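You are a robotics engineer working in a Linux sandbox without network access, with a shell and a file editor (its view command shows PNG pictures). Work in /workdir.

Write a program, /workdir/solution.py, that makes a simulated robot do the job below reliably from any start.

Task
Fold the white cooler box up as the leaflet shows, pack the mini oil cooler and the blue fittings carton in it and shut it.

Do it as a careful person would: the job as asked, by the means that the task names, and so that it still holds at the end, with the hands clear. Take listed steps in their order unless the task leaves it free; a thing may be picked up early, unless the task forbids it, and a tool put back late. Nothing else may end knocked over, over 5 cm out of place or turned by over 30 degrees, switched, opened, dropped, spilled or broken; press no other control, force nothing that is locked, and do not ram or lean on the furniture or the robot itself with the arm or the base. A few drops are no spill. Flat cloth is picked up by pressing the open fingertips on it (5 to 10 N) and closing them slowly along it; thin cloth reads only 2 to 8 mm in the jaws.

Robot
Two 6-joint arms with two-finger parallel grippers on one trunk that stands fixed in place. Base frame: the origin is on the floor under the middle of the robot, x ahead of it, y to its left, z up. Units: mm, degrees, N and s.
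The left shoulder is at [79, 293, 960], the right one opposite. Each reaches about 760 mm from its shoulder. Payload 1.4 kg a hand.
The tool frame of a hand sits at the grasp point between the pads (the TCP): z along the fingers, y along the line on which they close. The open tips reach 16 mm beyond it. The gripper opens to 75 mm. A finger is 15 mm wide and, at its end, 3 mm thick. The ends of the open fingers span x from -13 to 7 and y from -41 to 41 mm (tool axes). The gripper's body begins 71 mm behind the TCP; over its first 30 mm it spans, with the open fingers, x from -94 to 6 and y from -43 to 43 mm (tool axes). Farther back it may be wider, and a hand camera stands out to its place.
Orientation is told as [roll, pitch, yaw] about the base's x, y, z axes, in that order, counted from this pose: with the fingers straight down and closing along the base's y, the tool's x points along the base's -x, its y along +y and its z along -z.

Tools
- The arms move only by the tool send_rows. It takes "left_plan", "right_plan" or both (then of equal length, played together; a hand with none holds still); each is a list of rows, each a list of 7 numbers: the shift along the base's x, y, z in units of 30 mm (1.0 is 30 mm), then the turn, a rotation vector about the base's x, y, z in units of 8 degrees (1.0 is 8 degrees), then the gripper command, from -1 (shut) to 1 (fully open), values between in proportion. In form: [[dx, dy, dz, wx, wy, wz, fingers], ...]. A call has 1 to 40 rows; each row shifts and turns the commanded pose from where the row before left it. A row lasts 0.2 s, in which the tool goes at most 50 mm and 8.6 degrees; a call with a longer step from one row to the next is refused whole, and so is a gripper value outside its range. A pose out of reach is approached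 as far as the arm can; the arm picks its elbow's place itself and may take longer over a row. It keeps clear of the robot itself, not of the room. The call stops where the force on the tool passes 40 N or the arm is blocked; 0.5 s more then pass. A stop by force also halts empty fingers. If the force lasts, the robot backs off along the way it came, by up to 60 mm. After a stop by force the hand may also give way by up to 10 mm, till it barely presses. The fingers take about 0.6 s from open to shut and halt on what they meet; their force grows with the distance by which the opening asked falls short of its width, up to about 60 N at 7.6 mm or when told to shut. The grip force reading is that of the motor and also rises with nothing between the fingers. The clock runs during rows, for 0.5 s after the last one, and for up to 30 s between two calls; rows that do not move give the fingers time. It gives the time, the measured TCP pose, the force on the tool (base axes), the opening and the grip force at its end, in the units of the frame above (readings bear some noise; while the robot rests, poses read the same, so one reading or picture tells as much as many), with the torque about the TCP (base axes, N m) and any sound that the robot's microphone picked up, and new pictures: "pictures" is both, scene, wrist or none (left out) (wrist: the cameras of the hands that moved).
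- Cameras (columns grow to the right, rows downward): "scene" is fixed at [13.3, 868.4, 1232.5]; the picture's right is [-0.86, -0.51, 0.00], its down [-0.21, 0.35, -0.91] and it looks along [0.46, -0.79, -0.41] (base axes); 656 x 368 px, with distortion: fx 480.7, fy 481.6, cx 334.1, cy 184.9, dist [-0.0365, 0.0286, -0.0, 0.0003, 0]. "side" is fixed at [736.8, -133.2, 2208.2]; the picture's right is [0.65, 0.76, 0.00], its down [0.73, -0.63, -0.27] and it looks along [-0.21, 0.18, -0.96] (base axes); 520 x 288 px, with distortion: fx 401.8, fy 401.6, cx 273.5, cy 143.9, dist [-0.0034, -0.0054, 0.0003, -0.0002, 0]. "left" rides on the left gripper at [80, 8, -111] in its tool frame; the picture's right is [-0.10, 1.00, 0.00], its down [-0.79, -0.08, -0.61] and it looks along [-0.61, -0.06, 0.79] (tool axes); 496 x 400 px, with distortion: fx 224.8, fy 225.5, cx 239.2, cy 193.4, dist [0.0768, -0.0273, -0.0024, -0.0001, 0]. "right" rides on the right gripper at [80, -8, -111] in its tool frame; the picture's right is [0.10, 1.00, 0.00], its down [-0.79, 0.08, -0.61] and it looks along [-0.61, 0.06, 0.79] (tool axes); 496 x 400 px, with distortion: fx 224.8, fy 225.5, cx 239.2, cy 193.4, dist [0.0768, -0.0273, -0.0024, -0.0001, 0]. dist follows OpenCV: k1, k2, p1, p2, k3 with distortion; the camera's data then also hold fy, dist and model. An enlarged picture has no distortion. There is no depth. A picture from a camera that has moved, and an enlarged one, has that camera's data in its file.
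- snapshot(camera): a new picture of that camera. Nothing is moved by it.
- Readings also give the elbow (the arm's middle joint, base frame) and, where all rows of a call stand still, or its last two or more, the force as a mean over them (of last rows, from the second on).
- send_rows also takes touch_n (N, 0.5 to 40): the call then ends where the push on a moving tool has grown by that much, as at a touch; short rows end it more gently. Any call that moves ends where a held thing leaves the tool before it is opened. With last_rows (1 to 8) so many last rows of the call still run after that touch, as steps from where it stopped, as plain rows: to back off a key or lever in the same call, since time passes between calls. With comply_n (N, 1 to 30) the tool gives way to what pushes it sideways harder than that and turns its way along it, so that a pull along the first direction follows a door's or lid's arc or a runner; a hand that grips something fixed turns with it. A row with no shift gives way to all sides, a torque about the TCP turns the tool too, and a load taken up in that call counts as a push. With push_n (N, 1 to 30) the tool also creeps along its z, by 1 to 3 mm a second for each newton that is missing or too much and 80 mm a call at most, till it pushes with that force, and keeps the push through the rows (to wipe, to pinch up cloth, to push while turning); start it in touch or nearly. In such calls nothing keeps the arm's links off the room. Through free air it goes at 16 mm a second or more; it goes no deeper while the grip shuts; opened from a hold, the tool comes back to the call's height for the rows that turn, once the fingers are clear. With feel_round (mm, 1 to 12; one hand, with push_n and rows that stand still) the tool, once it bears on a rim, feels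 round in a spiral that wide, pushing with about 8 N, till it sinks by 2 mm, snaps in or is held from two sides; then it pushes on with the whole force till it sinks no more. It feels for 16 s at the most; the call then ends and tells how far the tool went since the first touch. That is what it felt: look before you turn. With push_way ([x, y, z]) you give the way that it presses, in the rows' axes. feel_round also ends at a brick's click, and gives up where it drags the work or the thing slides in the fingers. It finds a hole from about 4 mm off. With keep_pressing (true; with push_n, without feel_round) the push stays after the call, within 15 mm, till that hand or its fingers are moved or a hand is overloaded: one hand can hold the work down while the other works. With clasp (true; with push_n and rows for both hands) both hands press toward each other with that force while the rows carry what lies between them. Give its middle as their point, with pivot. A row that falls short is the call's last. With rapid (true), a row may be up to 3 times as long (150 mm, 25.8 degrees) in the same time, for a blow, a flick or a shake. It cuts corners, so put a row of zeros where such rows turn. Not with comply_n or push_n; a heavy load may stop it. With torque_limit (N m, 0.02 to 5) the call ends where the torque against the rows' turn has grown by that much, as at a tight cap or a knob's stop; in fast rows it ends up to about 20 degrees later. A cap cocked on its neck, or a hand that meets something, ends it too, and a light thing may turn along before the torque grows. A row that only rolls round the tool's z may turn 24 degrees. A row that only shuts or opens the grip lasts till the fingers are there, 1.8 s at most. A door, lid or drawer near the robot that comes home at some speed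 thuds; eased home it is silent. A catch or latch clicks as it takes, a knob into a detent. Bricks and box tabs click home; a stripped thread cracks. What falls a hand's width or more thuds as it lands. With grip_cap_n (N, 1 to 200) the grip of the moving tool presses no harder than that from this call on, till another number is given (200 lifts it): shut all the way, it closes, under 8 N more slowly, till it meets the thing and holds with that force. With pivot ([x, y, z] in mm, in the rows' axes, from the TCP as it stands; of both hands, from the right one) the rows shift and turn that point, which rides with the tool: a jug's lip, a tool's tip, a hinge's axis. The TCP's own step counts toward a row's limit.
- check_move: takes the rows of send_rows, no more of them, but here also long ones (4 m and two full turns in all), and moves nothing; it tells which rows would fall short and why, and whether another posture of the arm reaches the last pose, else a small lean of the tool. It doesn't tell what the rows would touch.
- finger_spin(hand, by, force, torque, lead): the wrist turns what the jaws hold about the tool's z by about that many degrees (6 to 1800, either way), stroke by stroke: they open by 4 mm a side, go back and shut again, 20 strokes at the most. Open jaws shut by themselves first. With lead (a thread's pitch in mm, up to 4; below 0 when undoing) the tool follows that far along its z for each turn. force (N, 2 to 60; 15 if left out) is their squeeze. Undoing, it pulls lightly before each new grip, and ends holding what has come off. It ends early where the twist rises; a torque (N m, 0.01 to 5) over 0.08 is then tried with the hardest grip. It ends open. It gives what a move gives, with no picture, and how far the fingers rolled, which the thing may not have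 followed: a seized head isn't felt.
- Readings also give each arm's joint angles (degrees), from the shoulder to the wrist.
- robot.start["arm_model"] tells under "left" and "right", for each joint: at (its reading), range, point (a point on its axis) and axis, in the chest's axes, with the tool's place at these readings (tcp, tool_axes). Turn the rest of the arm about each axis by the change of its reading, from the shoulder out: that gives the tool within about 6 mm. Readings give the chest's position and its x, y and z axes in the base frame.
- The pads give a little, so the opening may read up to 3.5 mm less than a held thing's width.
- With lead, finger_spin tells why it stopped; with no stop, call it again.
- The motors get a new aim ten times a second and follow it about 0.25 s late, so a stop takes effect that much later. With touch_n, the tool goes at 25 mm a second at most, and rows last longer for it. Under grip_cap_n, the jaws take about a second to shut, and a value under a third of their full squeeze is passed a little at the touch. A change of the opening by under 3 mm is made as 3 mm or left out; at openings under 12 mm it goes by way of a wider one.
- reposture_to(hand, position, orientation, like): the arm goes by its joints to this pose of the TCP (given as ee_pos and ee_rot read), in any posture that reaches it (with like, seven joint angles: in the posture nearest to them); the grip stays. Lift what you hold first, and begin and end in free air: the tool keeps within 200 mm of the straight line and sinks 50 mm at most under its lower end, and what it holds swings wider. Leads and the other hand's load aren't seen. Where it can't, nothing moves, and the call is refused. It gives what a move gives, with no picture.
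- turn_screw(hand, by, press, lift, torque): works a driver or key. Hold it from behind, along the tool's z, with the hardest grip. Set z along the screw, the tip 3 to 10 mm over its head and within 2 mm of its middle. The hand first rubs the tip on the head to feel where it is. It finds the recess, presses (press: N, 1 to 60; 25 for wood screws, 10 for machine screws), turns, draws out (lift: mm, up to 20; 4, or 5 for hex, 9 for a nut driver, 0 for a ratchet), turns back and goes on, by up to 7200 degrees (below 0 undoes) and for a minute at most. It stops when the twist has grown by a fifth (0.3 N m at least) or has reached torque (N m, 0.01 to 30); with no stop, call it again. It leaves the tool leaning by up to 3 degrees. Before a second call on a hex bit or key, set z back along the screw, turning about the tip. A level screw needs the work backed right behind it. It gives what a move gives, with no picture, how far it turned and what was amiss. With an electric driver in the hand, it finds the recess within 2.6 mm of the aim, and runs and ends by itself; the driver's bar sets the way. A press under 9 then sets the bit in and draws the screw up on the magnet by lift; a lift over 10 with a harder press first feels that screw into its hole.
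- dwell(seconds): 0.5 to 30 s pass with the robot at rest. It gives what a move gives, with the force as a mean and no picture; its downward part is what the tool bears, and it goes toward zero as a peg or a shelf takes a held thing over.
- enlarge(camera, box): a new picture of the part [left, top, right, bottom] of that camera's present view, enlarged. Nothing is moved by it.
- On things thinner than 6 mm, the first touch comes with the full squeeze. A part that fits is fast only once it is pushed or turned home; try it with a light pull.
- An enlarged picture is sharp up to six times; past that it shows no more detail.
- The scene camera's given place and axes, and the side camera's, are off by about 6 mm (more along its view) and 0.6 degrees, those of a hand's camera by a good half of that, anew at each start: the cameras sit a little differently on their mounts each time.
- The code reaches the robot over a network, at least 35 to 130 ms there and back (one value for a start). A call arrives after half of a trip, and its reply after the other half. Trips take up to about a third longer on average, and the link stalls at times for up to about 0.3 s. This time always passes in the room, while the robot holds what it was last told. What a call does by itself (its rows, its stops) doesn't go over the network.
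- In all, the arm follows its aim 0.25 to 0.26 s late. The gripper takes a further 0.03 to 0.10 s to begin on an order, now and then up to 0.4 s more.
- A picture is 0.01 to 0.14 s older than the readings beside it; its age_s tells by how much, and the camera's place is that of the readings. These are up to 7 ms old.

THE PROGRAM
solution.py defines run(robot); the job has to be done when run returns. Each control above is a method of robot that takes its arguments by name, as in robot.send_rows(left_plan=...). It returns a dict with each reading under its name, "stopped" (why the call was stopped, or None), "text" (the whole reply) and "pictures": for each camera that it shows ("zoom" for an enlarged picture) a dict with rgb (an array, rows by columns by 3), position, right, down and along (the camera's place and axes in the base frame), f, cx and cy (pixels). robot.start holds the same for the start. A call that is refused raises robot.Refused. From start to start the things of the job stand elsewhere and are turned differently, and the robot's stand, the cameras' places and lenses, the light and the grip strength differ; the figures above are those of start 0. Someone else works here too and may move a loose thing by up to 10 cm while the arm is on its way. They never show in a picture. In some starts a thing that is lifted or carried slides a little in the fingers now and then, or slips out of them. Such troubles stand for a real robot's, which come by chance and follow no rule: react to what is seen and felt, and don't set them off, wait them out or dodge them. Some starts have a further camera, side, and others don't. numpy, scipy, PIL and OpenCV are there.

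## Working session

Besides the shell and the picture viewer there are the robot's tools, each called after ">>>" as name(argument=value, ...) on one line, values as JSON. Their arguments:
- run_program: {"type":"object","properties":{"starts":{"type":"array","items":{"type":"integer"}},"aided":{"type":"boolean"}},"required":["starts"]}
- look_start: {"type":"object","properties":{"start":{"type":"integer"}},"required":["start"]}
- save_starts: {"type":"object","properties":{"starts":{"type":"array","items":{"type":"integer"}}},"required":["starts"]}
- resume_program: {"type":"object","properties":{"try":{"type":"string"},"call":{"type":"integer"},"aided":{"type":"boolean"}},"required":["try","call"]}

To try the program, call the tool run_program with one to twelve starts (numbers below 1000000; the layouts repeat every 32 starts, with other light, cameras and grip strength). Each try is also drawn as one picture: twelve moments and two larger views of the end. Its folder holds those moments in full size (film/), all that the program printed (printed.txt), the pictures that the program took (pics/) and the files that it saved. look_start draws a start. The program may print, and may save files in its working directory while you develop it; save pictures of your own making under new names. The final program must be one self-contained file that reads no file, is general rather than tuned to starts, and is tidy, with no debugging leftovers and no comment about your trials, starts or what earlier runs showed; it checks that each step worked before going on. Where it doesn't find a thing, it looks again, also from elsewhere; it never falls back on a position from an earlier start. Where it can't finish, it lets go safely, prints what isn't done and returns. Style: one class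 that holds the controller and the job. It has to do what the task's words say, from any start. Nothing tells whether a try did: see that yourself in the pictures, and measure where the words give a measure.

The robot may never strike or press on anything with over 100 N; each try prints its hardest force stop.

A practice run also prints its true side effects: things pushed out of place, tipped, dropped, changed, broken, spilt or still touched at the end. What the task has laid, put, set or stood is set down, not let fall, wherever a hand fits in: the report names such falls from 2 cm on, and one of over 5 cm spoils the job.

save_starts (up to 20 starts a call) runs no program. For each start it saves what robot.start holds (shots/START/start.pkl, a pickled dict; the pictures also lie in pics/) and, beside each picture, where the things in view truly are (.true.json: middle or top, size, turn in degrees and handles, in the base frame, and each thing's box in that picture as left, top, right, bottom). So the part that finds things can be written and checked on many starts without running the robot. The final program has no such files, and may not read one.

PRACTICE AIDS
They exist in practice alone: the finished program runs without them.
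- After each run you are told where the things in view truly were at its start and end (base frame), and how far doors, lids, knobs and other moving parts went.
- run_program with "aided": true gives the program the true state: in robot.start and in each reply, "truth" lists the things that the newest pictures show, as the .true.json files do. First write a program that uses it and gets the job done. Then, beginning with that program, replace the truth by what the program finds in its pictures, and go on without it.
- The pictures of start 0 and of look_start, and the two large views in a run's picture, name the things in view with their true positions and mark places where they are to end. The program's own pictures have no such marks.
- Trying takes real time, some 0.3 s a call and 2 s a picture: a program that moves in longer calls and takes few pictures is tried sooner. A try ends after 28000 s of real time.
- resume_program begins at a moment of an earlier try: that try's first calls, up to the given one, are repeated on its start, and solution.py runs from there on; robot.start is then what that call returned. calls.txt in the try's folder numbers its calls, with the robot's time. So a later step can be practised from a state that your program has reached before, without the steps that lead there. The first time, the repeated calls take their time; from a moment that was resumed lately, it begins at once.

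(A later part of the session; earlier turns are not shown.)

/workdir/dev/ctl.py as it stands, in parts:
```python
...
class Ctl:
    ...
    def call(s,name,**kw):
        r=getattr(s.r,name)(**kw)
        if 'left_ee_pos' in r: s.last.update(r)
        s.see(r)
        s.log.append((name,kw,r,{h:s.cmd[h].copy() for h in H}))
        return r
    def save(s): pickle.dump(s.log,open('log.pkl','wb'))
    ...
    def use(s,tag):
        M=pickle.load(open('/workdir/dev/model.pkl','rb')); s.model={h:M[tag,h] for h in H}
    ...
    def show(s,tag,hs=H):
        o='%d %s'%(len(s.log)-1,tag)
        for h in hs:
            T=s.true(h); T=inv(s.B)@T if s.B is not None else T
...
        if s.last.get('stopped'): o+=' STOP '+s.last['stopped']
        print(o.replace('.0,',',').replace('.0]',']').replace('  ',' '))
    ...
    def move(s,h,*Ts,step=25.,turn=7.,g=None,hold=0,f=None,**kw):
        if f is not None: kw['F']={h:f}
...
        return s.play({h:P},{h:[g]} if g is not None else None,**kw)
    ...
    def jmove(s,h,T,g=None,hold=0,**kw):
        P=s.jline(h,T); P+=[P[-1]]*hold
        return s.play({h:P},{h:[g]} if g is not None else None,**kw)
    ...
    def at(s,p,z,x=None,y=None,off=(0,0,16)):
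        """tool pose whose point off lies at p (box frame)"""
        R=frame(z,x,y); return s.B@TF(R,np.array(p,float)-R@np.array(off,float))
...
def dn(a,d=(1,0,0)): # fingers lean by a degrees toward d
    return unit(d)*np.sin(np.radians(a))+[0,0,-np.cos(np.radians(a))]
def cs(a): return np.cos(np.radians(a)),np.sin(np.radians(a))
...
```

```bash
cd /workdir; cat dev/geo.py; cat dev/ctl.py; cat dev/dry.py
```

```text
import numpy as np, cv2
from scipy.spatial.transform import Rotation as Rot
from scipy.optimize import least_squares
R0=np.diag([-1.,1.,-1.])
def rpy2R(rpy): return Rot.from_euler('xyz',rpy,degrees=True).as_matrix()@R0
def R2rpy(R): return Rot.from_matrix(R@R0.T).as_euler('xyz',degrees=True)
def rv(v): return cv2.Rodrigues(np.radians(np.asarray(v,float)))[0]
def logR(R): return np.degrees(Rot.from_matrix(R).as_rotvec())
def TF(R=None,p=(0,0,0)):
    T=np.eye(4); T[:3,3]=p
    if R is not None: T[:3,:3]=R
    return T
def inv(T): return TF(T[:3,:3].T,-T[:3,:3].T@T[:3,3])
def ap(T,P): return np.asarray(P,float)@T[:3,:3].T+T[:3,3]
def about(p,w):
    R=rv(w); p=np.asarray(p,float); return TF(R,p-R@p)
def twist(x): return TF(rv(x[3:6]),x[:3])
def untwist(T): return np.r_[T[:3,3],logR(T[:3,:3])]
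def unit(v): v=np.asarray(v,float); return v/np.linalg.norm(v)
def camT(c): return TF(np.c_[c['right'],c['down'],c['along']],c['position'])
def project(c,Pc):
    z=np.maximum(Pc[...,2],1.); x=Pc[...,0]/z; y=Pc[...,1]/z
    if 'dist' in c:
        k1,k2,p1,p2,k3=c['dist']; r2=np.minimum(x*x+y*y,2.6); s=1+r2*(k1+r2*(k2+r2*k3))
        x,y=x*s+2*p1*x*y+p2*(r2+2*x*x),y*s+p1*(r2+2*y*y)+2*p2*x*y
    return np.stack([c['cx']+c['f']*x,c['cy']+c.get('fy',c['f'])*y],-1)
# ---- arm
AX=np.array([[0,0,1],[0,1,0],[0,1,0],[0,1,0],[0,0,-1],[1,0,0]],float)
PT=np.array([[0,0,0],[20,0,0],[20,0,264],[265,0,324],[339,0,324],[339,0,324]],float)
QZ=np.array([0,0,90,0,90,0.])
LO=np.array([-148,-88,2,-88,2,-118.]);HI=np.array([173,118,175,88,178,118.])
TOOL0=TF(np.array([[0,0,1],[0,1,0],[-1,0,0.]]),(505.3,0,280))
SG={'left':np.array([-1,1,1,1,-1,-1.]),'right':np.ones(6)}
BASE={'left':np.array([60,300,960.]),'right':np.array([60,-300,960.])}
def fk(h,q,links=False):
    T=TF(None,BASE[h]); L=[]
    for a,p,d in zip(AX,PT,(np.asarray(q)-QZ)*SG[h]):
        T=T@about(p,a*d); L.append(T)
    return (T@TOOL0,L) if links else T@TOOL0
def ik(h,T):
    R=T[:3,:3]; W=T[:3,3]-166.3*R[:,2]-44*R[:,0]-BASE[h]
    a=np.arctan2(W[1],W[0]); r=np.hypot(W[0],W[1])-20
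    M=rv([0,0,-np.degrees(a)])@R@TOOL0[:3,:3].T
    z=M[:,0]; b=np.arcsin(np.clip(-z[1],-1,1)); pit=np.arctan2(-z[2],z[0])
    if pit<-np.pi/2: pit+=2*np.pi
    N=(rv([0,np.degrees(pit),0])@rv([0,0,-np.degrees(b)])).T@M
    roll=np.arctan2(N[2,1],N[1,1])
    x=r-74*np.cos(pit); y=W[2]+74*np.sin(pit); d=np.hypot(x,y); l1,l2=264,np.hypot(245,60)
    c=(d*d-l1*l1-l2*l2)/(2*l1*l2)
    if abs(c)>1: return None
    e=np.arccos(c); j2=np.arctan2(x,y)-np.arctan2(l2*np.sin(e),l1+l2*np.cos(e)); j3=e-np.arctan2(245,60)
    return np.degrees([a,j2,j3,pit-j2-j3,b,roll])*SG[h]+QZ
def margin(h,T):
    q=ik(h,T)
    return -99 if q is None else min((q-LO).min(),(HI-q).min(),q[2]-20)
def joints(r,h): return np.delete(r[h+'_joint angles'],2)
def toolT(r,h): return TF(rpy2R(r[h+'_ee_rot']),r[h+'_ee_pos'])
# ---- blank outline (right half)
HALF=[(0,-166.6),(33,-166.6),(35.3,-169.6),(65.5,-169.6),(68,-166.6),(85.4,-166.6),(88.3,-123.6),(88.5,-116.8),(92.9,-116.8),None,
      (95,-127),(124.4,-127),(134.4,-107),(134.4,-68.6),(136.5,-68.6),(136.5,68.6),(134.4,68.6),(134.4,101),(124.3,120.4),(95,120.4),None,
      (87.4,123.3),(94.4,124.7),(100.2,128.3),(109,137.3),(116.3,148.7),(123.8,163.5),(123.8,228.2),(87.4,243),(87.4,250),(81.5,250),(70,286),(0,286),None,
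      (31.7,-68),(31.7,-62.7),(69,-62.7),(69,-68),(31.7,-68),None,(95,68.6),(95,120.4)][:-3]
def outline(step=4.):
    P=[];N=[]
    for sg in(1,-1):
        for a,b in zip(HALF,HALF[1:]):
            if a is None or b is None: continue
            a=np.array(a,float);b=np.array(b,float);L=np.linalg.norm(b-a)
            if L<5.5: continue
            n=max(1,int((L-3)/step)); t=(b-a)/L
            for s in (np.arange(n)+.5)/n*(L-3)+1.5:
                P.append([(a+t*s)[0]*sg,(a+t*s)[1],1.5]);N.append([t[1]*sg,-t[0],0])
    return np.array(P),np.array(N)
OP,ON=outline()
def find_edges(img,uv,n,reach):
    s=np.arange(-reach-2,reach+2.01,.5)
    X=uv[:,None,:]+n[:,None,:]*s[None,:,None]
    v=cv2.remap(img,X[...,0].astype('f4'),X[...,1].astype('f4'),cv2.INTER_LINEAR,borderMode=cv2.BORDER_REPLICATE)
    g=(v[:,:-4]-v[:,4:])
    sc=g*np.exp(-.5*(s[2:-2]/(1.5*reach))**2)
    k=np.clip(sc.argmax(1),1,g.shape[1]-2); i=np.arange(len(k))
    a,b,c=g[i,k-1],g[i,k],g[i,k+1]
    off=s[2:-2][k]+.5*np.clip(.5*(a-c)/np.minimum(a-2*b+c,-1e-6),-1,1)
    return off,b,v[i,k],v[i,k+4]
def fit_flat(c,Tcb,reaches=(25,14,8,4,2.5,2.5),mask=None):
    """pose of blank in the camera frame"""
    img=cv2.GaussianBlur(c['rgb'][...,2].astype('f4'),(0,0),.7); h,w=img.shape
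    white=np.percentile(img,85)
    for reach in reaches:
        Pc=ap(Tcb,OP); uv=project(c,Pc); tg=np.cross([0,0,1.],ON)
        t=project(c,ap(Tcb,OP+tg*.5))-uv; t/=np.linalg.norm(t,axis=1)[:,None]+1e-9
        n=np.c_[t[:,1],-t[:,0]]; n*=np.sign(((project(c,ap(Tcb,OP+ON*.5))-uv)*n).sum(1))[:,None]
        ok=(Pc[:,2]>30)&(uv[:,0]>3)&(uv[:,0]<w-4)&(uv[:,1]>3)&(uv[:,1]<h-4)&(np.hypot(Pc[:,0],Pc[:,1])<1.6*Pc[:,2])
        off,g,vi,vo=find_edges(img,uv,n,reach)
        tgt=uv+n*off[:,None]
        if mask is not None:
            q=np.clip(tgt.round().astype(int),0,[w-1,h-1]); ok&=~mask[q[:,1],q[:,0]]
        vis=ok.sum()
        ok&=(g>.13*white)&(vi>.55*white)
        if ok.sum()<15: return Tcb,0,9,None
        cen=OP[ok].mean(0); C=TF(None,cen)
        f=lambda x: ((project(c,ap(Tcb@C@twist(x)@inv(C),OP[ok]))-tgt[ok])*n[ok]).sum(1)
        r=least_squares(f,np.zeros(6),loss='cauchy',f_scale=max(.3,reach/6),max_nfev=15)
        Tcb=Tcb@C@twist(r.x)@inv(C)
    good=abs(r.fun)<.7
    return Tcb,int(good.sum()),float(np.median(abs(r.fun))),(OP[ok][good],tgt[ok][good],n[ok][good])
def finger_mask(c,width,Tct,grow=3):
    h,w=c['rgb'].shape[:2]; m=np.zeros((h,w),'u1')
    for sg in(1,-1):
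        for part in ([(x,y,z) for x,y,z in [(6.5,0,16),(-5,0,16),(6.5,3,16),(-5,3,16),(6.5,0,-10),(6.5,7,-10),(-30,0,-10),(-30,5,-10)]],
                     [(6.5,0,-10),(6.5,7,-10),(-30,0,-10),(-30,5,-10),(6.5,0,-62),(6.5,23,-62),(6.5,23,-48),(-94,0,-62),(-94,10,-62)]):
            P=np.array(part,float);P[:,1]=sg*(P[:,1]+width/2)
            cv2.fillConvexPoly(m,cv2.convexHull(project(c,ap(Tct,P)).round().astype('i4')),1)
    P=np.array([(x,y,z) for x in(6,-94) for y in(-45,45) for z in(-60,-100)],float)
    cv2.fillConvexPoly(m,cv2.convexHull(project(c,ap(Tct,P)).round().astype('i4')),1)
    return cv2.dilate(m,np.ones((2*grow+1,)*2,'u1'))>0
def boxT(x,y,yaw,z=741.5): return TF(rv([0,0,yaw]),(x,y,z))
def truth_box(tr):
    T={t['name'].replace('white cooler box','').strip():t for t in tr}
    return T
def rays(c,uv):
    uv=np.asarray(uv,float); x=(uv[...,0]-c['cx'])/c['f']; y=(uv[...,1]-c['cy'])/c.get('fy',c['f'])
    if 'dist' in c:
        K=np.array([[c['f'],0,c['cx']],[0,c.get('fy',c['f']),c['cy']],[0,0,1]])
        xy=cv2.undistortPoints(uv.reshape(-1,1,2),K,np.array(c['dist'],float)).reshape(uv.shape); x,y=xy[...,0],xy[...,1]
    return np.stack([x,y,np.ones_like(x)],-1)
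def tip_ray(z,Tct,sg):
    """camera ray to the apex of a finger in an enlarged picture"""
    g=cv2.GaussianBlur(z['rgb'][...,0].astype('f4'),(0,0),1.)
    a=project(z,ap(Tct,[6.5,0,16])); b=project(z,ap(Tct,[6.5,0,6])); d=unit(a-b)
    dark=np.percentile(g,4); bright=np.percentile(g,70)
    m=(g<dark+.42*(bright-dark)).astype('u1')
    m=cv2.morphologyEx(m,cv2.MORPH_OPEN,np.ones((9,9),'u1'))
    n,lab,st,_=cv2.connectedComponentsWithStats(m)
    k=1+np.argmax([(lab[-5]==i).sum() for i in range(1,n)])
    yy,xx=np.nonzero(lab==k); P=np.c_[xx,yy]; t=P@d; top=np.sort(t)[-4]
    side=np.array([-d[1],d[0]]); band=P[(t>top-9)&(t<top-3)]@side
    uv=d*top+side*band.mean()
    return rays(z,uv),uv,np.ptp(band)
def jac(h,q,point=(0,0,0)):
    T,L=fk(h,q,True); P=ap(T,point); J=np.zeros((6,6))
    for j in range(6):
        a=L[j][:3,:3]@AX[j]*SG[h][j]; J[:3,j]=np.cross(a,P-ap(L[j],PT[j]))/1000; J[3:,j]=a
    return J
def grav(h,q):
    T,L=fk(h,q,True); tau=np.zeros(6)
    for i,p,m in [(1,[20,0,130],1.4),(2,[140,0,324],1.0),(3,[320,0,340],.45),(4,[370,0,324],.4),(5,[410,0,324],.6)]:
        P=ap(L[i],p)
        for j in range(i+1):
            a=L[j][:3,:3]@AX[j]*SG[h][j]; d=P-ap(L[j],PT[j]); tau[j]+=-9.81*m*(d[1]*a[0]-d[0]*a[1])/1000
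    return tau
import pickle,time
from geo import *
np.set_printoptions(precision=1,suppress=True,linewidth=200)
KJ=np.array([80,80,80,18,11,10.]); H=('left','right'); FR=np.array([.25,.85,.55,.55,.5,.4])
SHORT={'left side':'LS','right side':'RS','left front ear':'LF','right front ear':'RF','left back ear':'LB','right back ear':'RB','front wall':'FW','wall top':'WT','inner wall':'IW','back wall':'BW','lid':'LID','left lid wing':'LW','right lid wing':'RW','lid flap':'TK'}
def lerp(A,B,s):
    return TF(rv(logR(B[:3,:3]@A[:3,:3].T)*s)@A[:3,:3],A[:3,3]*(1-s)+B[:3,3]*s)
def frame(z,x=None,y=None):
    z=unit(z)
    if x is None: x=np.cross(y,z)
    x=unit(np.asarray(x,float)-z*(z@np.asarray(x,float))); return np.c_[x,np.cross(z,x),z]
class Ctl:
    def __init__(s,robot):
        s.r=robot; s.last=dict(robot.start); s.log=[('start',{},robot.start,{})]
        s.g={h:robot.start[h+'_width'] for h in H}
        s.cmd={h:toolT(robot.start,h) for h in H}
        s.dR={h:np.eye(3) for h in H}; s.dp={h:np.zeros(3) for h in H}
        s.want={h:s.cmd[h].copy() for h in H}; s.sgn={h:np.zeros(6) for h in H}; s.mount={}; s.model=None; s.F={h:np.zeros(3) for h in H}; s.off={h:np.array([0,0,16.]) for h in H}; s.bias={h:np.zeros(3) for h in H}; s.ang={}; s.quiet=False; s.B=None
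        s.see(robot.start)
    def see(s,r):
        if 'truth' not in r: return
        T=truth_box(r['truth']); s.T=T
        for n,k in SHORT.items():
            if n in T: s.ang[k]=T[n]['now']
        if '' in T:
            b=T['']; c=np.array(b['centre'][:2]); a=b['yaw']; s.tb=(b['centre'],b['yaw'],b.get('tilt'))
            s.Bt=boxT(c[0],c[1],a)
            PV={'left side':(-91.5,0),'right side':(91.5,0),'front wall':(0,-71.6),'back wall':(0,71.5)}
            A=[(0,0)]+[PV[n] for n in PV if n in T]; Bp=[c]+[T[n]['pivot'][:2] for n in PV if n in T]
            if len(A)>2:
                A=np.array(A,float);Bp=np.array(Bp,float); z=((Bp-Bp.mean(0))@[1,1j]*np.conj((A-A.mean(0))@[1,1j])).sum(); z/=abs(z)
                o=Bp.mean(0)@[1,1j]-z*(A.mean(0)@[1,1j]); s.Bt=boxT(o.real,o.imag,np.degrees(np.angle(z)))
    def call(s,name,**kw):
        r=getattr(s.r,name)(**kw)
        if 'left_ee_pos' in r: s.last.update(r)
        s.see(r)
        s.log.append((name,kw,r,{h:s.cmd[h].copy() for h in H}))
        return r
    def save(s): pickle.dump(s.log,open('log.pkl','wb'))
    def read(s,h): return toolT(s.last,h)
    def true(s,h,T=None):
        T=s.read(h) if T is None else T
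        if s.model:
            X=s.model[h]; q=ik(h,T)
            if q is None: return T
            return twist(X[3])@fk(h,q+X[0]+X[1]*grav(h,q))
        return TF(s.dR[h]@T[:3,:3],T[:3,3]+s.dp[h])
    def raw(s,h,T):
        if s.model:
            A=T
            for i in range(3): A=T@inv(s.true(h,A))@A if False else A@inv(s.true(h,A))@T
            return A
        return TF(s.dR[h].T@T[:3,:3],T[:3,3]-s.dp[h])
    def use(s,tag):
        M=pickle.load(open('/workdir/dev/model.pkl','rb')); s.model={h:M[tag,h] for h in H}
    def settle(s,h,tol=1.,n=3,off=None):
        for i in range(n):
            off_=s.off[h] if off is None else off
            e=ap(s.want[h],off_)-ap(s.read(h),off_)
            if np.linalg.norm(e)<tol: break
            s.bias[h]=s.bias[h]+e*.8; q=s.quiet; s.quiet=True; s.play({h:[s.want[h]]}); s.quiet=q
    def show(s,tag,hs=H):
        o='%d %s'%(len(s.log)-1,tag)
        for h in hs:
            T=s.true(h); T=inv(s.B)@T if s.B is not None else T
            o+=' %s%s F%s w%.1f'%(h[0],ap(T,s.off[h]),s.B[:3,:3].T@np.array(s.last.get(h+'_wrist_force')),s.last[h+'_width'])
        o+=' '+' '.join('%s%.0f'%(k,v) for k,v in s.ang.items() if abs(v)>.6)+' B%d,%d,%d,%d,%d'%(*s.tb[0],s.tb[1],s.tb[2])
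        if s.last.get('stopped'): o+=' STOP '+s.last['stopped']
        print(o.replace('.0,',',').replace('.0]',']').replace('  ',' '))
    def play(s,paths,grips=None,tag='',comp=1.,F=None,**kw):
        F0={h:s.F[h].copy() for h in H}
        for h in (F or {}): s.F[h]=s.B[:3,:3]@np.array(F[h],float)
        """paths: hand -> list of raw poses, one per row"""
        n=max(len(p) for p in paths.values())
        for i0 in range(0,n,40):
            plans={}
            for h,P in paths.items():
                rows=[];A=s.cmd[h]
                for i in range(i0,min(n,i0+40)):
                    Bm=P[min(i,len(P)-1)]
                    qa,qb=ik(h,s.want[h]),ik(h,Bm); s.want[h]=Bm
                    if qa is not None and qb is not None:
                        s.sgn[h]=np.clip(s.sgn[h]+(qb-qa)/.15,-1,1)
                        f=F0[h]+(s.F[h]-F0[h])*min(1,(i+1)/len(P)); dq=np.degrees(jac(h,qb,s.off[h])[:3].T@f/KJ)
                        Bm=TF(None,s.bias[h])@fk(h,np.clip(qb+dq+comp*FR*s.sgn[h],LO+.3,HI-.3))
                    A0=A; dpp=np.linalg.norm(Bm[:3,3]-A[:3,3])/49; dww=np.linalg.norm(logR(Bm[:3,:3]@A[:3,:3].T))/8.5
                    if max(dpp,dww)>1: Bm=lerp(A,Bm,1/max(dpp,dww))
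                    if grips and h in grips: s.g[h]=grips[h][min(i,len(grips[h])-1)]
                    rows.append([float(v) for v in np.r_[(Bm[:3,3]-A[:3,3])/30,logR(Bm[:3,:3]@A[:3,:3].T)/8,np.clip(s.g[h]/37.5-1,-1,1)]]); A=Bm
                plans[h+'_plan']=rows; s.cmd[h]=A
            k={a:b for a,b in kw.items() if b is not None}
            if i0+40<n: k.pop('pictures',None)
            r=s.call('send_rows',**plans,**k)
            odd=[(a,b) for a,b in r.items() if 'reach' in a or 'sound' in a or 'heard' in a]
            if odd: print('   !!',odd)
            if r['stopped'] or any('reach' in a for a,b in odd):
                for h in paths: s.cmd[h]=s.read(h); s.want[h]=s.read(h); s.sgn[h]*=0
                break
        if not s.quiet: s.show(tag,list(paths))
        return r
    def line(s,h,Ts,step=25.,turn=7.):
        A=s.want[h];P=[]
        for T in Ts:
            T=s.raw(h,T)
            n=max(1,int(np.ceil(max(np.linalg.norm(T[:3,3]-A[:3,3])/step,np.linalg.norm(logR(T[:3,:3]@A[:3,:3].T))/turn))))
            P+=[lerp(A,T,(i+1)/n) for i in range(n)]; A=T
        return P
    def move(s,h,*Ts,step=25.,turn=7.,g=None,hold=0,f=None,**kw):
        if f is not None: kw['F']={h:f}
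        P=s.line(h,Ts,step,turn) or [s.want[h]]; P+=[P[-1]]*hold
        return s.play({h:P},{h:[g]} if g is not None else None,**kw)
    def jline(s,h,T,step=40.):
        qa=ik(h,s.want[h]); qb=ik(h,s.raw(h,T)); n=1
        while True:
            P=[fk(h,qa+(qb-qa)*i/n) for i in range(n+1)]
            if all(np.linalg.norm(a[:3,3]-b[:3,3])<step and np.linalg.norm(logR(a[:3,:3]@b[:3,:3].T))<8 for a,b in zip(P,P[1:])): return P[1:]
            n+=1
    def jmove(s,h,T,g=None,hold=0,**kw):
        P=s.jline(h,T); P+=[P[-1]]*hold
        return s.play({h:P},{h:[g]} if g is not None else None,**kw)
    def tips(s,h):
        c=s.r.start['pictures'][h] if h in s.r.start.get('pictures',{}) else None
        Tct=None; R=[]
        for sg in(-1,1):
            if Tct is None:
                c=s.call('snapshot',camera=h)['pictures'][h]; Tct=inv(camT(c))@s.read(h)
            u,v=project(c,ap(Tct,[6.5,sg*39,16]))
            z=s.call('enlarge',camera=h,box=[u-41,v-25,u+41,v+41])['pictures']['zoom']; R.append(tip_ray(z,Tct,sg)[0])
        def f(x):
            P=ap(Tct,np.array([[6,-39,16],[6,39,16]])+x); return np.ravel(P[:,:2]/P[:,2:]-np.array(R)[:,:2])*146
        r=least_squares(f,np.zeros(3)); s.mount[h]=Tct@TF(None,r.x); print('   tips',h,r.x,r.fun)
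    def at(s,p,z,x=None,y=None,off=(0,0,16)):
        """tool pose whose point off lies at p (box frame)"""
        R=frame(z,x,y); return s.B@TF(R,np.array(p,float)-R@np.array(off,float))
    def look(s,h,B=None,new=True):
        """flat blank: learn the arm's error against the box pose B"""
        c=s.call('snapshot',camera=h)['pictures'][h] if new else s.last['pictures'][h]
        Tct=s.mount.get(h,inv(camT(c))@s.read(h)); B=s.B if B is None else B
        Tcb,ng,e,_=fit_flat(c,Tct@inv(s.true(h))@B,mask=finger_mask(c,s.last[h+'_width'],Tct))
        T=B@inv(Tcb)@Tct; Rd=s.read(h)
        if ng>40: s.dR[h]=T[:3,:3]@Rd[:3,:3].T; s.dp[h]=T[:3,3]-Rd[:3,3]
        print('   look',h,ng,'%.2f'%e,s.dp[h],logR(s.dR[h]))
def dn(a,d=(1,0,0)): # fingers lean by a degrees toward d
    return unit(d)*np.sin(np.radians(a))+[0,0,-np.cos(np.radians(a))]
def cs(a): return np.cos(np.radians(a)),np.sin(np.radians(a))
def prep(d):
    for h,sg in(('right',1),('left',-1)):
        o='left' if h=='right' else 'right'
        d.jmove(h,d.at((sg*60,0,60),dn(25,(-sg,0,0)),x=(0,-1,0)),g=75); d.tips(h); d.look(h)
        d.jmove(h,d.at((sg*170,0,90),dn(25,(-sg,0,0)),x=(0,-1,0)))
def rebox(d,h):
    """flat blank moved: re-find it in the plane"""
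    c=d.call('snapshot',camera=h)['pictures'][h]; Tct=d.mount.get(h,inv(camT(c))@d.read(h))
    Tcb,ng,e,_=fit_flat(c,Tct@inv(d.true(h))@d.B,mask=finger_mask(c,d.last[h+'_width'],Tct))
    if ng>40:
        B=d.true(h)@inv(Tct)@Tcb; d.B=boxT(B[0,3],B[1,3],np.degrees(np.arctan2(B[1,0],B[0,0])))
        T=d.B@inv(Tcb)@Tct; Rd=d.read(h); d.dR[h]=T[:3,:3]@Rd[:3,:3].T; d.dp[h]=T[:3,3]-Rd[:3,3]
    print('   rebox',h,ng,'%.2f'%e,d.dp[h],logR(d.dR[h]),d.B[:2,3])
"""kinematic dry run: python3 dev/dry.py START"""
import sys,pickle,json,glob,runpy,os,copy
sys.path.insert(0,'/workdir/dev')
from geo import *
class Dry:
    class Refused(Exception): pass
    def __init__(s,n):
        s.start=pickle.load(open(f'/workdir/shots/{n}/start.pkl','rb'))
        T={}
        for f in glob.glob(f'/workdir/shots/{n}/pics/*.true.json'):
            for t in json.load(open(f))['things']: T[t['name']]=t
        s.start['truth']=list(T.values()); s.T={h:toolT(s.start,h) for h in('left','right')}; s.w={'left':75.,'right':75.}
        s.M={h:inv(s.T[h])@camT(s.start['pictures'][h]) for h in s.T}; s.n=0
    def pic(s,cam):
        c=dict(s.start['pictures'][cam])
        if cam in s.T:
            C=s.T[cam]@s.M[cam]; c.update(position=C[:3,3],right=C[:3,0],down=C[:3,1],along=C[:3,2],rgb=c['rgb']*0)
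        return c
    def reply(s,pics=()):
        r={k:v for k,v in s.start.items() if k!='arm_model'}; r['pictures']={c:s.pic(c) for c in pics}; s.n+=1
        for h,T in s.T.items():
            r[h+'_ee_pos']=T[:3,3].tolist(); r[h+'_ee_rot']=R2rpy(T[:3,:3]).tolist(); r[h+'_width']=s.w[h]; r[h+'_mean force']=[0,0,0]
            q=ik(h,T); r[h+'_joint angles']=np.insert(q if q is not None else np.zeros(6),2,0).tolist()
        return r
    def send_rows(s,pictures=None,**k):
        hs=[h for h in s.T if h+'_plan' in k]
        for h in hs:
            assert 1<=len(k[h+'_plan'])<=40
            worst=99
            for r in k[h+'_plan']:
                r=np.array(r); assert np.linalg.norm(r[:3])*30<=50 and np.linalg.norm(r[3:6])*8<=8.6,r
                s.T[h]=TF(rv(r[3:6]*8)@s.T[h][:3,:3],s.T[h][:3,3]+30*r[:3]); s.w[h]=(r[6]+1)*37.5
                m=margin(h,s.T[h])
                if m<worst: worst=m; q=ik(h,s.T[h])
            if worst<2: print('### call',s.n+1,h,'margin',round(worst,1),q,s.T[h][:3,3])
        return s.reply((hs if pictures in('wrist','both') else [])+(['scene'] if pictures in('scene','both') else []))
    def snapshot(s,camera): return s.reply([camera])
    def dwell(s,seconds): return s.reply()
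    def enlarge(s,camera,box):
        r=s.reply(); c=s.pic(camera); c['rgb']=c['rgb']*0+200; c['rgb'][200:,200:260]=20; r['pictures']={'zoom':c}; return r
import ctl; ctl.Ctl.tips=lambda s,h:None
os.makedirs('/tmp/dry',exist_ok=True); os.chdir('/tmp/dry')
rb=Dry(int(sys.argv[1])); runpy.run_path('/workdir/solution.py')['run'](rb); print('dry ok',rb.n,'calls')
```

>>> run_program(starts=[10], aided=true)

```text
start 10: the program ran to its end; ended at 47 s after 30 calls; force stops 0; side effects: parcel is still touched; picture: runs/012_start10/film.png
truly, at the start (base frame, mm): white cooler box middle [433.0, -16.0, 741.0], turned -72.0 degrees; mini oil cooler middle [583.0, -263.0, 753.0], turned 40.0 degrees; white cooler box inside top [435.0, -15.0, 743.0], turned -72.0 degrees; blue fittings carton middle [413.0, -254.0, 753.0], turned 122.0 degrees; folded blue t-shirt middle [482.0, 516.0, 769.0], turned -89.0 degrees; folded blue t-shirt middle [490.0, 507.0, 749.0], turned -91.0 degrees; white cooler box right front ear middle [377.0, -154.0, 741.0], turned to -0.0 degrees (shut 90.0, open 0.0); white cooler box inner wall middle [295.0, -61.0, 741.0], turned to 0.0 degrees (shut 90.0, open 0.0); white cooler box wall top middle [319.0, -53.0, 741.0], turned to -0.0 degrees (shut 90.0, open 0.0); white cooler box right side middle [469.0, -124.0, 741.0], turned to 0.0 degrees (shut 90.0, open 0.0); white cooler box front wall middle [344.0, -45.0, 741.0], turned to -0.0 degrees (shut 90.0, open 0.0); white cooler box left side middle [397.0, 93.0, 741.0], turned to 0.0 degrees (shut 90.0, open 0.0); white cooler box left back ear middle [486.0, 122.0, 741.0], turned to 0.0 degrees (shut 90.0, open 0.0); white cooler box left front ear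 middle [306.0, 62.0, 741.0], turned to -0.0 degrees (shut 90.0, open 0.0); white cooler box right back ear middle [558.0, -94.0, 741.0], turned to 0.0 degrees (shut 90.0, open 0.0); white cooler box left lid wing middle [577.0, 142.0, 741.0], turned to 0.0 degrees (shut 90.0, open 0.0)
truly, at the end (base frame, mm): white cooler box middle [434.0, -16.0, 741.0], turned -71.0 degrees; mini oil cooler middle [583.0, -263.0, 753.0], turned 40.0 degrees; white cooler box inside top [435.0, -15.0, 743.0], turned -71.0 degrees; blue fittings carton middle [413.0, -254.0, 753.0], turned 122.0 degrees; white cooler box left side middle [397.0, 92.0, 741.0], turned to 0.1 degrees (shut 90.0, open 0.0); white cooler box right front ear middle [378.0, -155.0, 742.0], turned to -0.2 degrees (shut 90.0, open 0.0); white cooler box front wall middle [344.0, -46.0, 742.0], turned to 0.0 degrees (shut 90.0, open 0.0); white cooler box left front ear middle [306.0, 61.0, 742.0], turned to 0.0 degrees (shut 90.0, open 0.0); white cooler box left back ear middle [486.0, 122.0, 742.0], turned to 0.1 degrees (shut 90.0, open 0.0); white cooler box back wall middle [523.0, 14.0, 741.0], turned to 0.1 degrees (shut 90.0, open 0.0); white cooler box wall top middle [320.0, -54.0, 742.0], turned to -0.0 degrees (shut 90.0, open 0.0); white cooler box right side middle [470.0, -124.0, 742.0], turned to 2.5 degrees (shut 90.0, open 0.0); white cooler box inner wall middle [296.0, -62.0, 742.0], turned to -0.0 degrees (shut 90.0, open 0.0); white cooler box right back ear middle [559.0, -94.0, 742.0], turned to 0.0 degrees (shut 90.0, open 0.0); white cooler box lid middle [608.0, 42.0, 742.0], turned to -0.1 degrees (shut 90.0, open 0.0); white cooler box left lid wing middle [577.0, 142.0,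 741.0], turned to 0.0 degrees (shut 90.0, open 0.0)
truly, parts that move: white cooler box right front ear turns from 90 (shut) to 0 (open) degrees: -0 at the start, -0.2 to 10.6 on the way, -0.2 at the end; white cooler box inner wall turns from 90 (shut) to 0 (open) degrees: 0 at the start, 0 to 0 on the way, -0 at the end; white cooler box wall top turns from 90 (shut) to 0 (open) degrees: -0 at the start, -0 to -0 on the way, -0 at the end; white cooler box right side turns from 90 (shut) to 0 (open) degrees: 0 at the start, 0 to 14.6 on the way, 2.5 at the end; white cooler box front wall turns from 90 (shut) to 0 (open) degrees: -0 at the start, -0 to -0 on the way, 0 at the end; white cooler box left side turns from 90 (shut) to 0 (open) degrees: 0 at the start, 0 to 0.1 on the way, 0.1 at the end; white cooler box left back ear turns from 90 (shut) to 0 (open) degrees: 0 at the start, 0 to 0.1 on the way, 0.1 at the end; white cooler box left front ear turns from 90 (shut) to 0 (open) degrees: -0 at the start, -0 to -0 on the way, 0 at the end
3 L l[-49.4 -11.9 -0.8] F[-5.4 -1.4 24.3] w0.0 B433,-16,741,-72,0
5 near r[140.6 -1.3 -0.4] F[-0.1 0.4 -0.2] w75.0 B433,-16,741,-72,0
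6 down r[140.5 -1.6 -1.7] F[0.8 1. 4.9] w75.0 B433,-16,741,-72,0
7 in r[134.  -2.  -1.6] F[2.4 0.4 3.2] w75.0 B433,-16,741,-72,0
8 in r[132.3 -2.3 -1.5] F[ 5.4 -1.2 2.7] w75.0 B433,-16,741,-72,0
9 a0 r[132.3 -2.  -1.2] F[ 6.4 -0.6 0.3] w75.0 B433,-16,741,-72,0
10 a5 r[132.2 -1.5  1.6] F[ 6.8 1.5 -2.4] w75.0 RS2 B433,-16,741,-72,0
11 a10 r[132.  -1.6  1.9] F[ 7.3 1.4 -1.7] w75.0 RS3 B433,-16,741,-72,0
12 a15 r[131.8 -2.1  5.9] F[ 5.9 -0. -3.1] w75.0 RS8 B433,-16,741,-72,0
13 a20 r[131.8 -2.3  6. ] F[ 6.8 -0.7 -2.5] w75.0 RS8 B433,-16,741,-72,0
14 a30 r[130.8 -2.7 10.7] F[ 6.9 -0.8 -2.4] w75.0 RS14 B433,-16,741,-72,0
15 a40 r[130.4 -2.2 11.7] F[ 8.2 4. -3.2] w75.0 RS15 B433,-16,741,-72,0
16 a50 r[89.1 -5.9 17.8] F[-0.7 -0.2 -1.6] w75.0 RS2 B433,-16,741,-72,0
17 off r[149.5 -1.5 31.5] F[-0.4 4.2 -0.5] w75.0 RS2 B433,-16,741,-72,0
18 r[149.4 -0.6 69. ] F[ 0.4 2.8 -0.1] w75.0 RS2 B433,-16,741,-72,0
19 r[ 108.2 -136.8  49.7] F[ 0.3 0.3 -0.4] w75.0 RS2 B433,-16,741,-72,0
20 near r[ 108.6 -135.8  -1.7] F[ 1.8 -1.4 4.7] w75.0 RS2 B433,-16,741,-72,0
21 down r[ 109.2 -135.6  -1.7] F[ 0.2 -0.2 6.1] w75.0 RS2 B433,-16,741,-72,0
22 in r[ 110.5 -124.7  1.1] F[-0.5 -1.8 -0.2] w75.0 RS2 B434,-16,741,-72,0
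23 a0 r[ 109.4 -124.9  1.4] F[ 1.3 -4.2 0.4] w75.0 RS2 RF1 B434,-16,741,-72,0
24 a5 r[ 109.6 -124.   6.4] F[-0.1 -2.1 -0.7] w75.0 RS2 RF6 B434,-16,741,-72,0
25 a10 r[ 109.9 -123.4  11.5] F[ 0.6 -2.2 -0.6] w75.0 RS2 RF11 B434,-16,741,-72,0
26 a20 r[ 109.9 -105.1  24.5] F[-0.4 -0.4 -0.6] w75.0 RS2 B434,-16,741,-71,0
27 a30 r[110.7 -97.5 32.1] F[-0.8 -0.4 -0.3] w75.0 RS2 B434,-16,741,-71,0
28 a45 r[111.2 -94.1 43.1] F[-0.1 -2.4 0. ] w75.0 RS2 B434,-16,741,-71,0
29 a60 r[111.6 -88.  45.9] F[ 0.1 -1.1 0.9] w75.0 RS2 B434,-16,741,-71,0
30 off r[ 111.4 -141.1  55.3] F[-0.1 0.9 0.4] w75.0 RS2 B434,-16,741,-71,0
```

```bash
cd /workdir
cat > solution.py <<'E'
import sys; sys.path.insert(0,'/workdir/dev')
from ctl import *
def run(robot):
    d=Ctl(robot); d.use('10')
    try:
        d.quiet=True; d.B=d.Bt
        L=lambda z:d.at((-55,-10,z),dn(25),x=(0,-1,0))
        d.jmove('left',L(40),g=0); d.move('left',L(1.5),step=10); d.move('left',f=(4,0,-27),hold=4); d.show('L',['left']); d.B=d.Bt
        h='right'; d.off[h]=np.array([0,-37.5,16])
        R=lambda x,z,a=6:d.at((x,0,z),dn(a,(-1,0,0)),x=(0,-1,0),off=d.off[h])
        d.jmove(h,R(150,40))
        d.move(h,R(141,-1),step=10,tag='near'); d.move(h,f=(0,0,-2),hold=1,tag='down')
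        d.move(h,R(136.5,-1),step=2,f=(-3,0,-3),tag='in');d.move(h,f=(-13,0,-2),hold=3,tag='in'); d.quiet=False
        for a,l in((0,6),(5,6),(10,8),(15,14),(20,20),(30,28),(40,30)):
            c,s=cs(a); fr=13 if a<25 else 6; d.move(h,R(91.5+45*c,-1+45*s,l),step=2,turn=3,f=(-fr*c-3*s,0,-fr*s+3*c),hold=1,tag='a%d'%a)
        d.move(h,R(150,25,30),f=(0,0,0),tag='off'); d.call('dwell',seconds=5); d.show('5s',[]); d.B=d.Bt
        d.off[h]=np.array([0,0,16.])
        R=lambda x,z,a=30:d.at((x,0,z),dn(a,(-1,0,0)),x=(0,-1,0))
        d.quiet=True;d.move(h,R(160,10,45),g=0,hold=3);d.move(h,R(145,-1,45),step=5,f=(0,0,-2)); d.quiet=False
        d.move(h,R(125,0,45),step=3,f=(-3,0,0),tag='under')
        d.move(h,R(105,20,30),step=3,f=(-3,0,2),tag='push')
        d.move(h,R(90,28,15),step=3,f=(-5,0,0),tag='push')
        d.move(h,R(135,15,30),f=(0,0,0),tag='off');d.call('dwell',seconds=5); d.show('5s',[])
        d.move(h,R(105,15,30),step=5,f=(-3,0,2),tag='push');d.move(h,R(90,28,20),step=5,f=(-5,0,0),tag='push')
        d.move(h,R(66,26,20),step=3,f=(-4,0,-4),tag='push')
        d.move(h,R(90,28,20),step=5,f=(0,0,0),tag='back');d.move(h,R(135,20,20),tag='off');d.call('dwell',seconds=5); d.show('5s',[])
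        d.move(h,R(105,15,30),step=5,f=(-3,0,2),tag='push');d.move(h,R(90,28,20),step=5,f=(-5,0,0),tag='push')
        d.move(h,R(66,26,20),step=3,f=(-4,0,-4),tag='push')
        d.move(h,R(58,6,20),step=3,f=(0,0,-10),tag='push');d.call('dwell',seconds=3); d.show('3s',[h])
        d.move(h,R(66,26,20),step=5,f=(0,0,0),tag='back');d.move(h,R(90,28,20),step=5,tag='back');d.move(h,R(135,30,20),tag='off');d.call('dwell',seconds=5); d.show('5s',[])
        d.call('dwell',seconds=25); d.show('30s',[])
    finally: d.save()
E
python3 dev/dry.py 10 | grep -E '###|dry|Err'
```

```text
dry ok 40 calls
```

>>> run_program(starts=[10], aided=true)

```text
start 10: the program ran to its end; ended at 108 s after 40 calls; force stops 0; side effects: parcel is still touched; picture: runs/013_start10/film.png
truly, at the start (base frame, mm): white cooler box middle [433.0, -16.0, 741.0], turned -72.0 degrees; mini oil cooler middle [583.0, -263.0, 753.0], turned 40.0 degrees; white cooler box inside top [435.0, -15.0, 743.0], turned -72.0 degrees; blue fittings carton middle [413.0, -254.0, 753.0], turned 122.0 degrees; folded blue t-shirt middle [482.0, 516.0, 769.0], turned -89.0 degrees; folded blue t-shirt middle [490.0, 507.0, 749.0], turned -91.0 degrees; white cooler box right front ear middle [377.0, -154.0, 741.0], turned to -0.0 degrees (shut 90.0, open 0.0); white cooler box inner wall middle [295.0, -61.0, 741.0], turned to 0.0 degrees (shut 90.0, open 0.0); white cooler box wall top middle [319.0, -53.0, 741.0], turned to -0.0 degrees (shut 90.0, open 0.0); white cooler box right side middle [469.0, -124.0, 741.0], turned to 0.0 degrees (shut 90.0, open 0.0); white cooler box front wall middle [344.0, -45.0, 741.0], turned to -0.0 degrees (shut 90.0, open 0.0);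 white cooler box left side middle [397.0, 93.0, 741.0], turned to 0.0 degrees (shut 90.0, open 0.0); white cooler box left back ear middle [486.0, 122.0, 741.0], turned to 0.0 degrees (shut 90.0, open 0.0); white cooler box left front ear middle [306.0, 62.0, 741.0], turned to -0.0 degrees (shut 90.0, open 0.0); white cooler box right back ear middle [558.0, -94.0, 741.0], turned to 0.0 degrees (shut 90.0, open 0.0); white cooler box left lid wing middle [577.0, 142.0, 741.0], turned to 0.0 degrees (shut 90.0, open 0.0)
truly, at the end (base frame, mm): white cooler box middle [434.0, -17.0, 741.0], turned -71.0 degrees; mini oil cooler middle [583.0, -263.0, 753.0], turned 40.0 degrees; white cooler box inside top [436.0, -17.0, 743.0], turned -71.0 degrees; blue fittings carton middle [413.0, -254.0, 753.0], turned 122.0 degrees; white cooler box right side middle [471.0, -126.0, 742.0], turned to 0.1 degrees (shut 90.0, open 0.0); white cooler box left side middle [398.0, 91.0, 742.0], turned to 0.1 degrees (shut 90.0, open 0.0); white cooler box left front ear middle [306.0, 60.0, 742.0], turned to 0.0 degrees (shut 90.0, open 0.0); white cooler box front wall middle [345.0, -48.0, 742.0], turned to 0.0 degrees (shut 90.0, open 0.0); white cooler box right back ear middle [559.0, -95.0, 742.0], turned to 0.1 degrees (shut 90.0, open 0.0); white cooler box right front ear middle [379.0, -156.0, 742.0], turned to -0.0 degrees (shut 90.0, open 0.0); white cooler box left back ear middle [487.0, 120.0, 742.0], turned to 0.1 degrees (shut 90.0, open 0.0); white cooler box wall top middle [320.0, -56.0, 742.0], turned to -0.0 degrees (shut 90.0, open 0.0); white cooler box back wall middle [524.0, 13.0, 741.0], turned to 0.1 degrees (shut 90.0, open 0.0); white cooler box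 inner wall middle [296.0, -64.0, 742.0], turned to -0.0 degrees (shut 90.0, open 0.0); white cooler box right lid wing middle [644.0, -57.0, 742.0], turned to -0.0 degrees (shut 90.0, open 0.0); white cooler box left lid wing middle [577.0, 140.0, 742.0], turned to 0.0 degrees (shut 90.0, open 0.0)
truly, parts that move: white cooler box right front ear turns from 90 (shut) to 0 (open) degrees: -0 at the start, -0 to -0 on the way, -0 at the end; white cooler box inner wall turns from 90 (shut) to 0 (open) degrees: 0 at the start, 0 to 0 on the way, -0 at the end; white cooler box wall top turns from 90 (shut) to 0 (open) degrees: -0 at the start, -0 to -0 on the way, -0 at the end; white cooler box right side turns from 90 (shut) to 0 (open) degrees: 0 at the start, 0 to 13.4 on the way, 0.1 at the end; white cooler box front wall turns from 90 (shut) to 0 (open) degrees: -0 at the start, -0 to -0 on the way, 0 at the end; white cooler box left side turns from 90 (shut) to 0 (open) degrees: 0 at the start, 0 to 0.1 on the way, 0.1 at the end; white cooler box left back ear turns from 90 (shut) to 0 (open) degrees: 0 at the start, 0 to 0.1 on the way, 0.1 at the end; white cooler box left front ear turns from 90 (shut) to 0 (open) degrees: -0 at the start, -0 to -0 on the way, 0 at the end
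3 L l[-60.5 -15.2 -4.4] F[-6.7 -0.2 28.2] w0.0 B433,-16,741,-72,0
9 a0 r[130.1 -2.  -0.5] F[12.7 1.2 -0.6] w75.0 B433,-16,741,-72,0
10 a5 r[130.1 -2.2  3.1] F[12.7 -0.9 -1.1] w75.0 RS4 B433,-16,741,-72,0
11 a10 r[130.2 -2.1  4.7] F[10.4 1.7 -2.1] w75.0 RS6 B433,-16,741,-72,0
12 a15 r[130.  -2.4  6.8] F[11.  2.7 -2.3] w75.0 RS9 B433,-16,741,-72,0
13 a20 r[129.6 -3.  10.3] F[ 9.6 -1.9 -1.7] w75.0 RS13 B433,-16,741,-72,0
14 a30 r[103.2 -2.6 21.7] F[ 0.2 1.7 -0.6] w75.0 B433,-16,741,-72,0
15 a40 r[96. -4.8 27.9] F[-0.7 0.3 -0.7] w75.0 B433,-16,741,-72,0
16 off r[140.6 -1.5 25.2] F[ 0.7 2.1 -0.8] w75.0 B433,-16,741,-72,0
17 5s B433,-16,741,-72,0
20 under r[134.8 -1.  0.5] F[ 6.4 -1.6 1.3] w0.0 B434,-16,741,-72,0
21 push r[87.2 -3.1 25.7] F[ 1.5 0.6 -0.4] w0.0 B434,-16,741,-72,0
22 push r[63.1 -6.3 28.8] F[ 0.9 0.6 -0.7] w0.0 B434,-16,741,-72,0
23 off r[137.2 -2.6 15.1] F[-0.9 -3.3 -0.3] w0.0 B434,-16,741,-72,0
24 5s B434,-16,741,-72,0
25 push r[88.9 -1. 23.9] F[ 0.3 2.8 -1.5] w0.0 B434,-16,741,-72,0
26 push r[63.8 -6.4 27.9] F[ 0.7 0.9 -0.3] w0.0 B434,-16,741,-72,0
27 push r[49.5 -4.7 25.3] F[ 0.7 -0.7 0.3] w0.0 B434,-16,741,-72,0
28 back r[89.2 2.1 30.6] F[-0.3 0.8 0.2] w0.0 B434,-16,741,-72,0
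29 off r[136.3 -0.7 19.7] F[ 0.6 -3.2 -0.4] w0.0 B434,-16,741,-72,0
30 5s B434,-17,741,-72,0
31 push r[90.  2. 25.2] F[-0.2 2.9 -1. ] w0.0 B434,-17,741,-72,0
32 push r[63.4 -7.3 28. ] F[ 0.5 -0.4 -0.4] w0.0 B434,-17,741,-72,0
33 push r[49.2 -5.6 21.2] F[-0.1 -2.  0.1] w0.0 B434,-17,741,-72,0
34 push r[ 57.1 -12.3  0.2] F[-0.9 -1.7 10.7] w0.0 B434,-17,741,-72,0
35 3s r[ 56.9 -12.3  0.3] F[-0.2 -0.3 9.6] w0.0 B434,-17,741,-71,0
36 back r[66.2 -0.2 24.8] F[ 0.3 -1.3 0.4] w0.0 B434,-17,741,-71,0
37 back r[89.6 1.3 30.4] F[-1.1 -2.8 0.5] w0.0 B434,-17,741,-71,0
38 off r[135.1 -0.4 31.7] F[-0.8 -3.6 0.7] w0.0 B434,-17,741,-71,0
39 5s B434,-17,741,-71,0
40 30s B434,-17,741,-71,0
```

```bash
cd /workdir; ls runs/013_start10 runs/013_start10/film; cat runs/013_start10/calls.txt | head -20
```

```text
runs/013_start10:
calls.txt
film
film.png
log.pkl
pics
printed.txt
solution.py

runs/013_start10/film:
00_0s.png
01_6s.png
02_17s.png
03_22s.png
04_31s.png
05_42s.png
06_47s.png
07_61s.png
08_67s.png
09_73s.png
10_108s.png
11_108s.png
1 3.1 s send_rows
2 4.5 s send_rows
3 6.1 s send_rows
4 8.5 s send_rows
5 10.1 s send_rows
6 11.3 s send_rows
7 12.4 s send_rows
8 13.8 s send_rows
9 14.8 s send_rows
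10 15.9 s send_rows
11 17.3 s send_rows
12 18.9 s send_rows
13 20.5 s send_rows
14 22.5 s send_rows
15 24.3 s send_rows
16 25.2 s send_rows
17 30.8 s dwell
18 32.6 s send_rows
19 33.9 s send_rows
20 35.9 s send_rows
```

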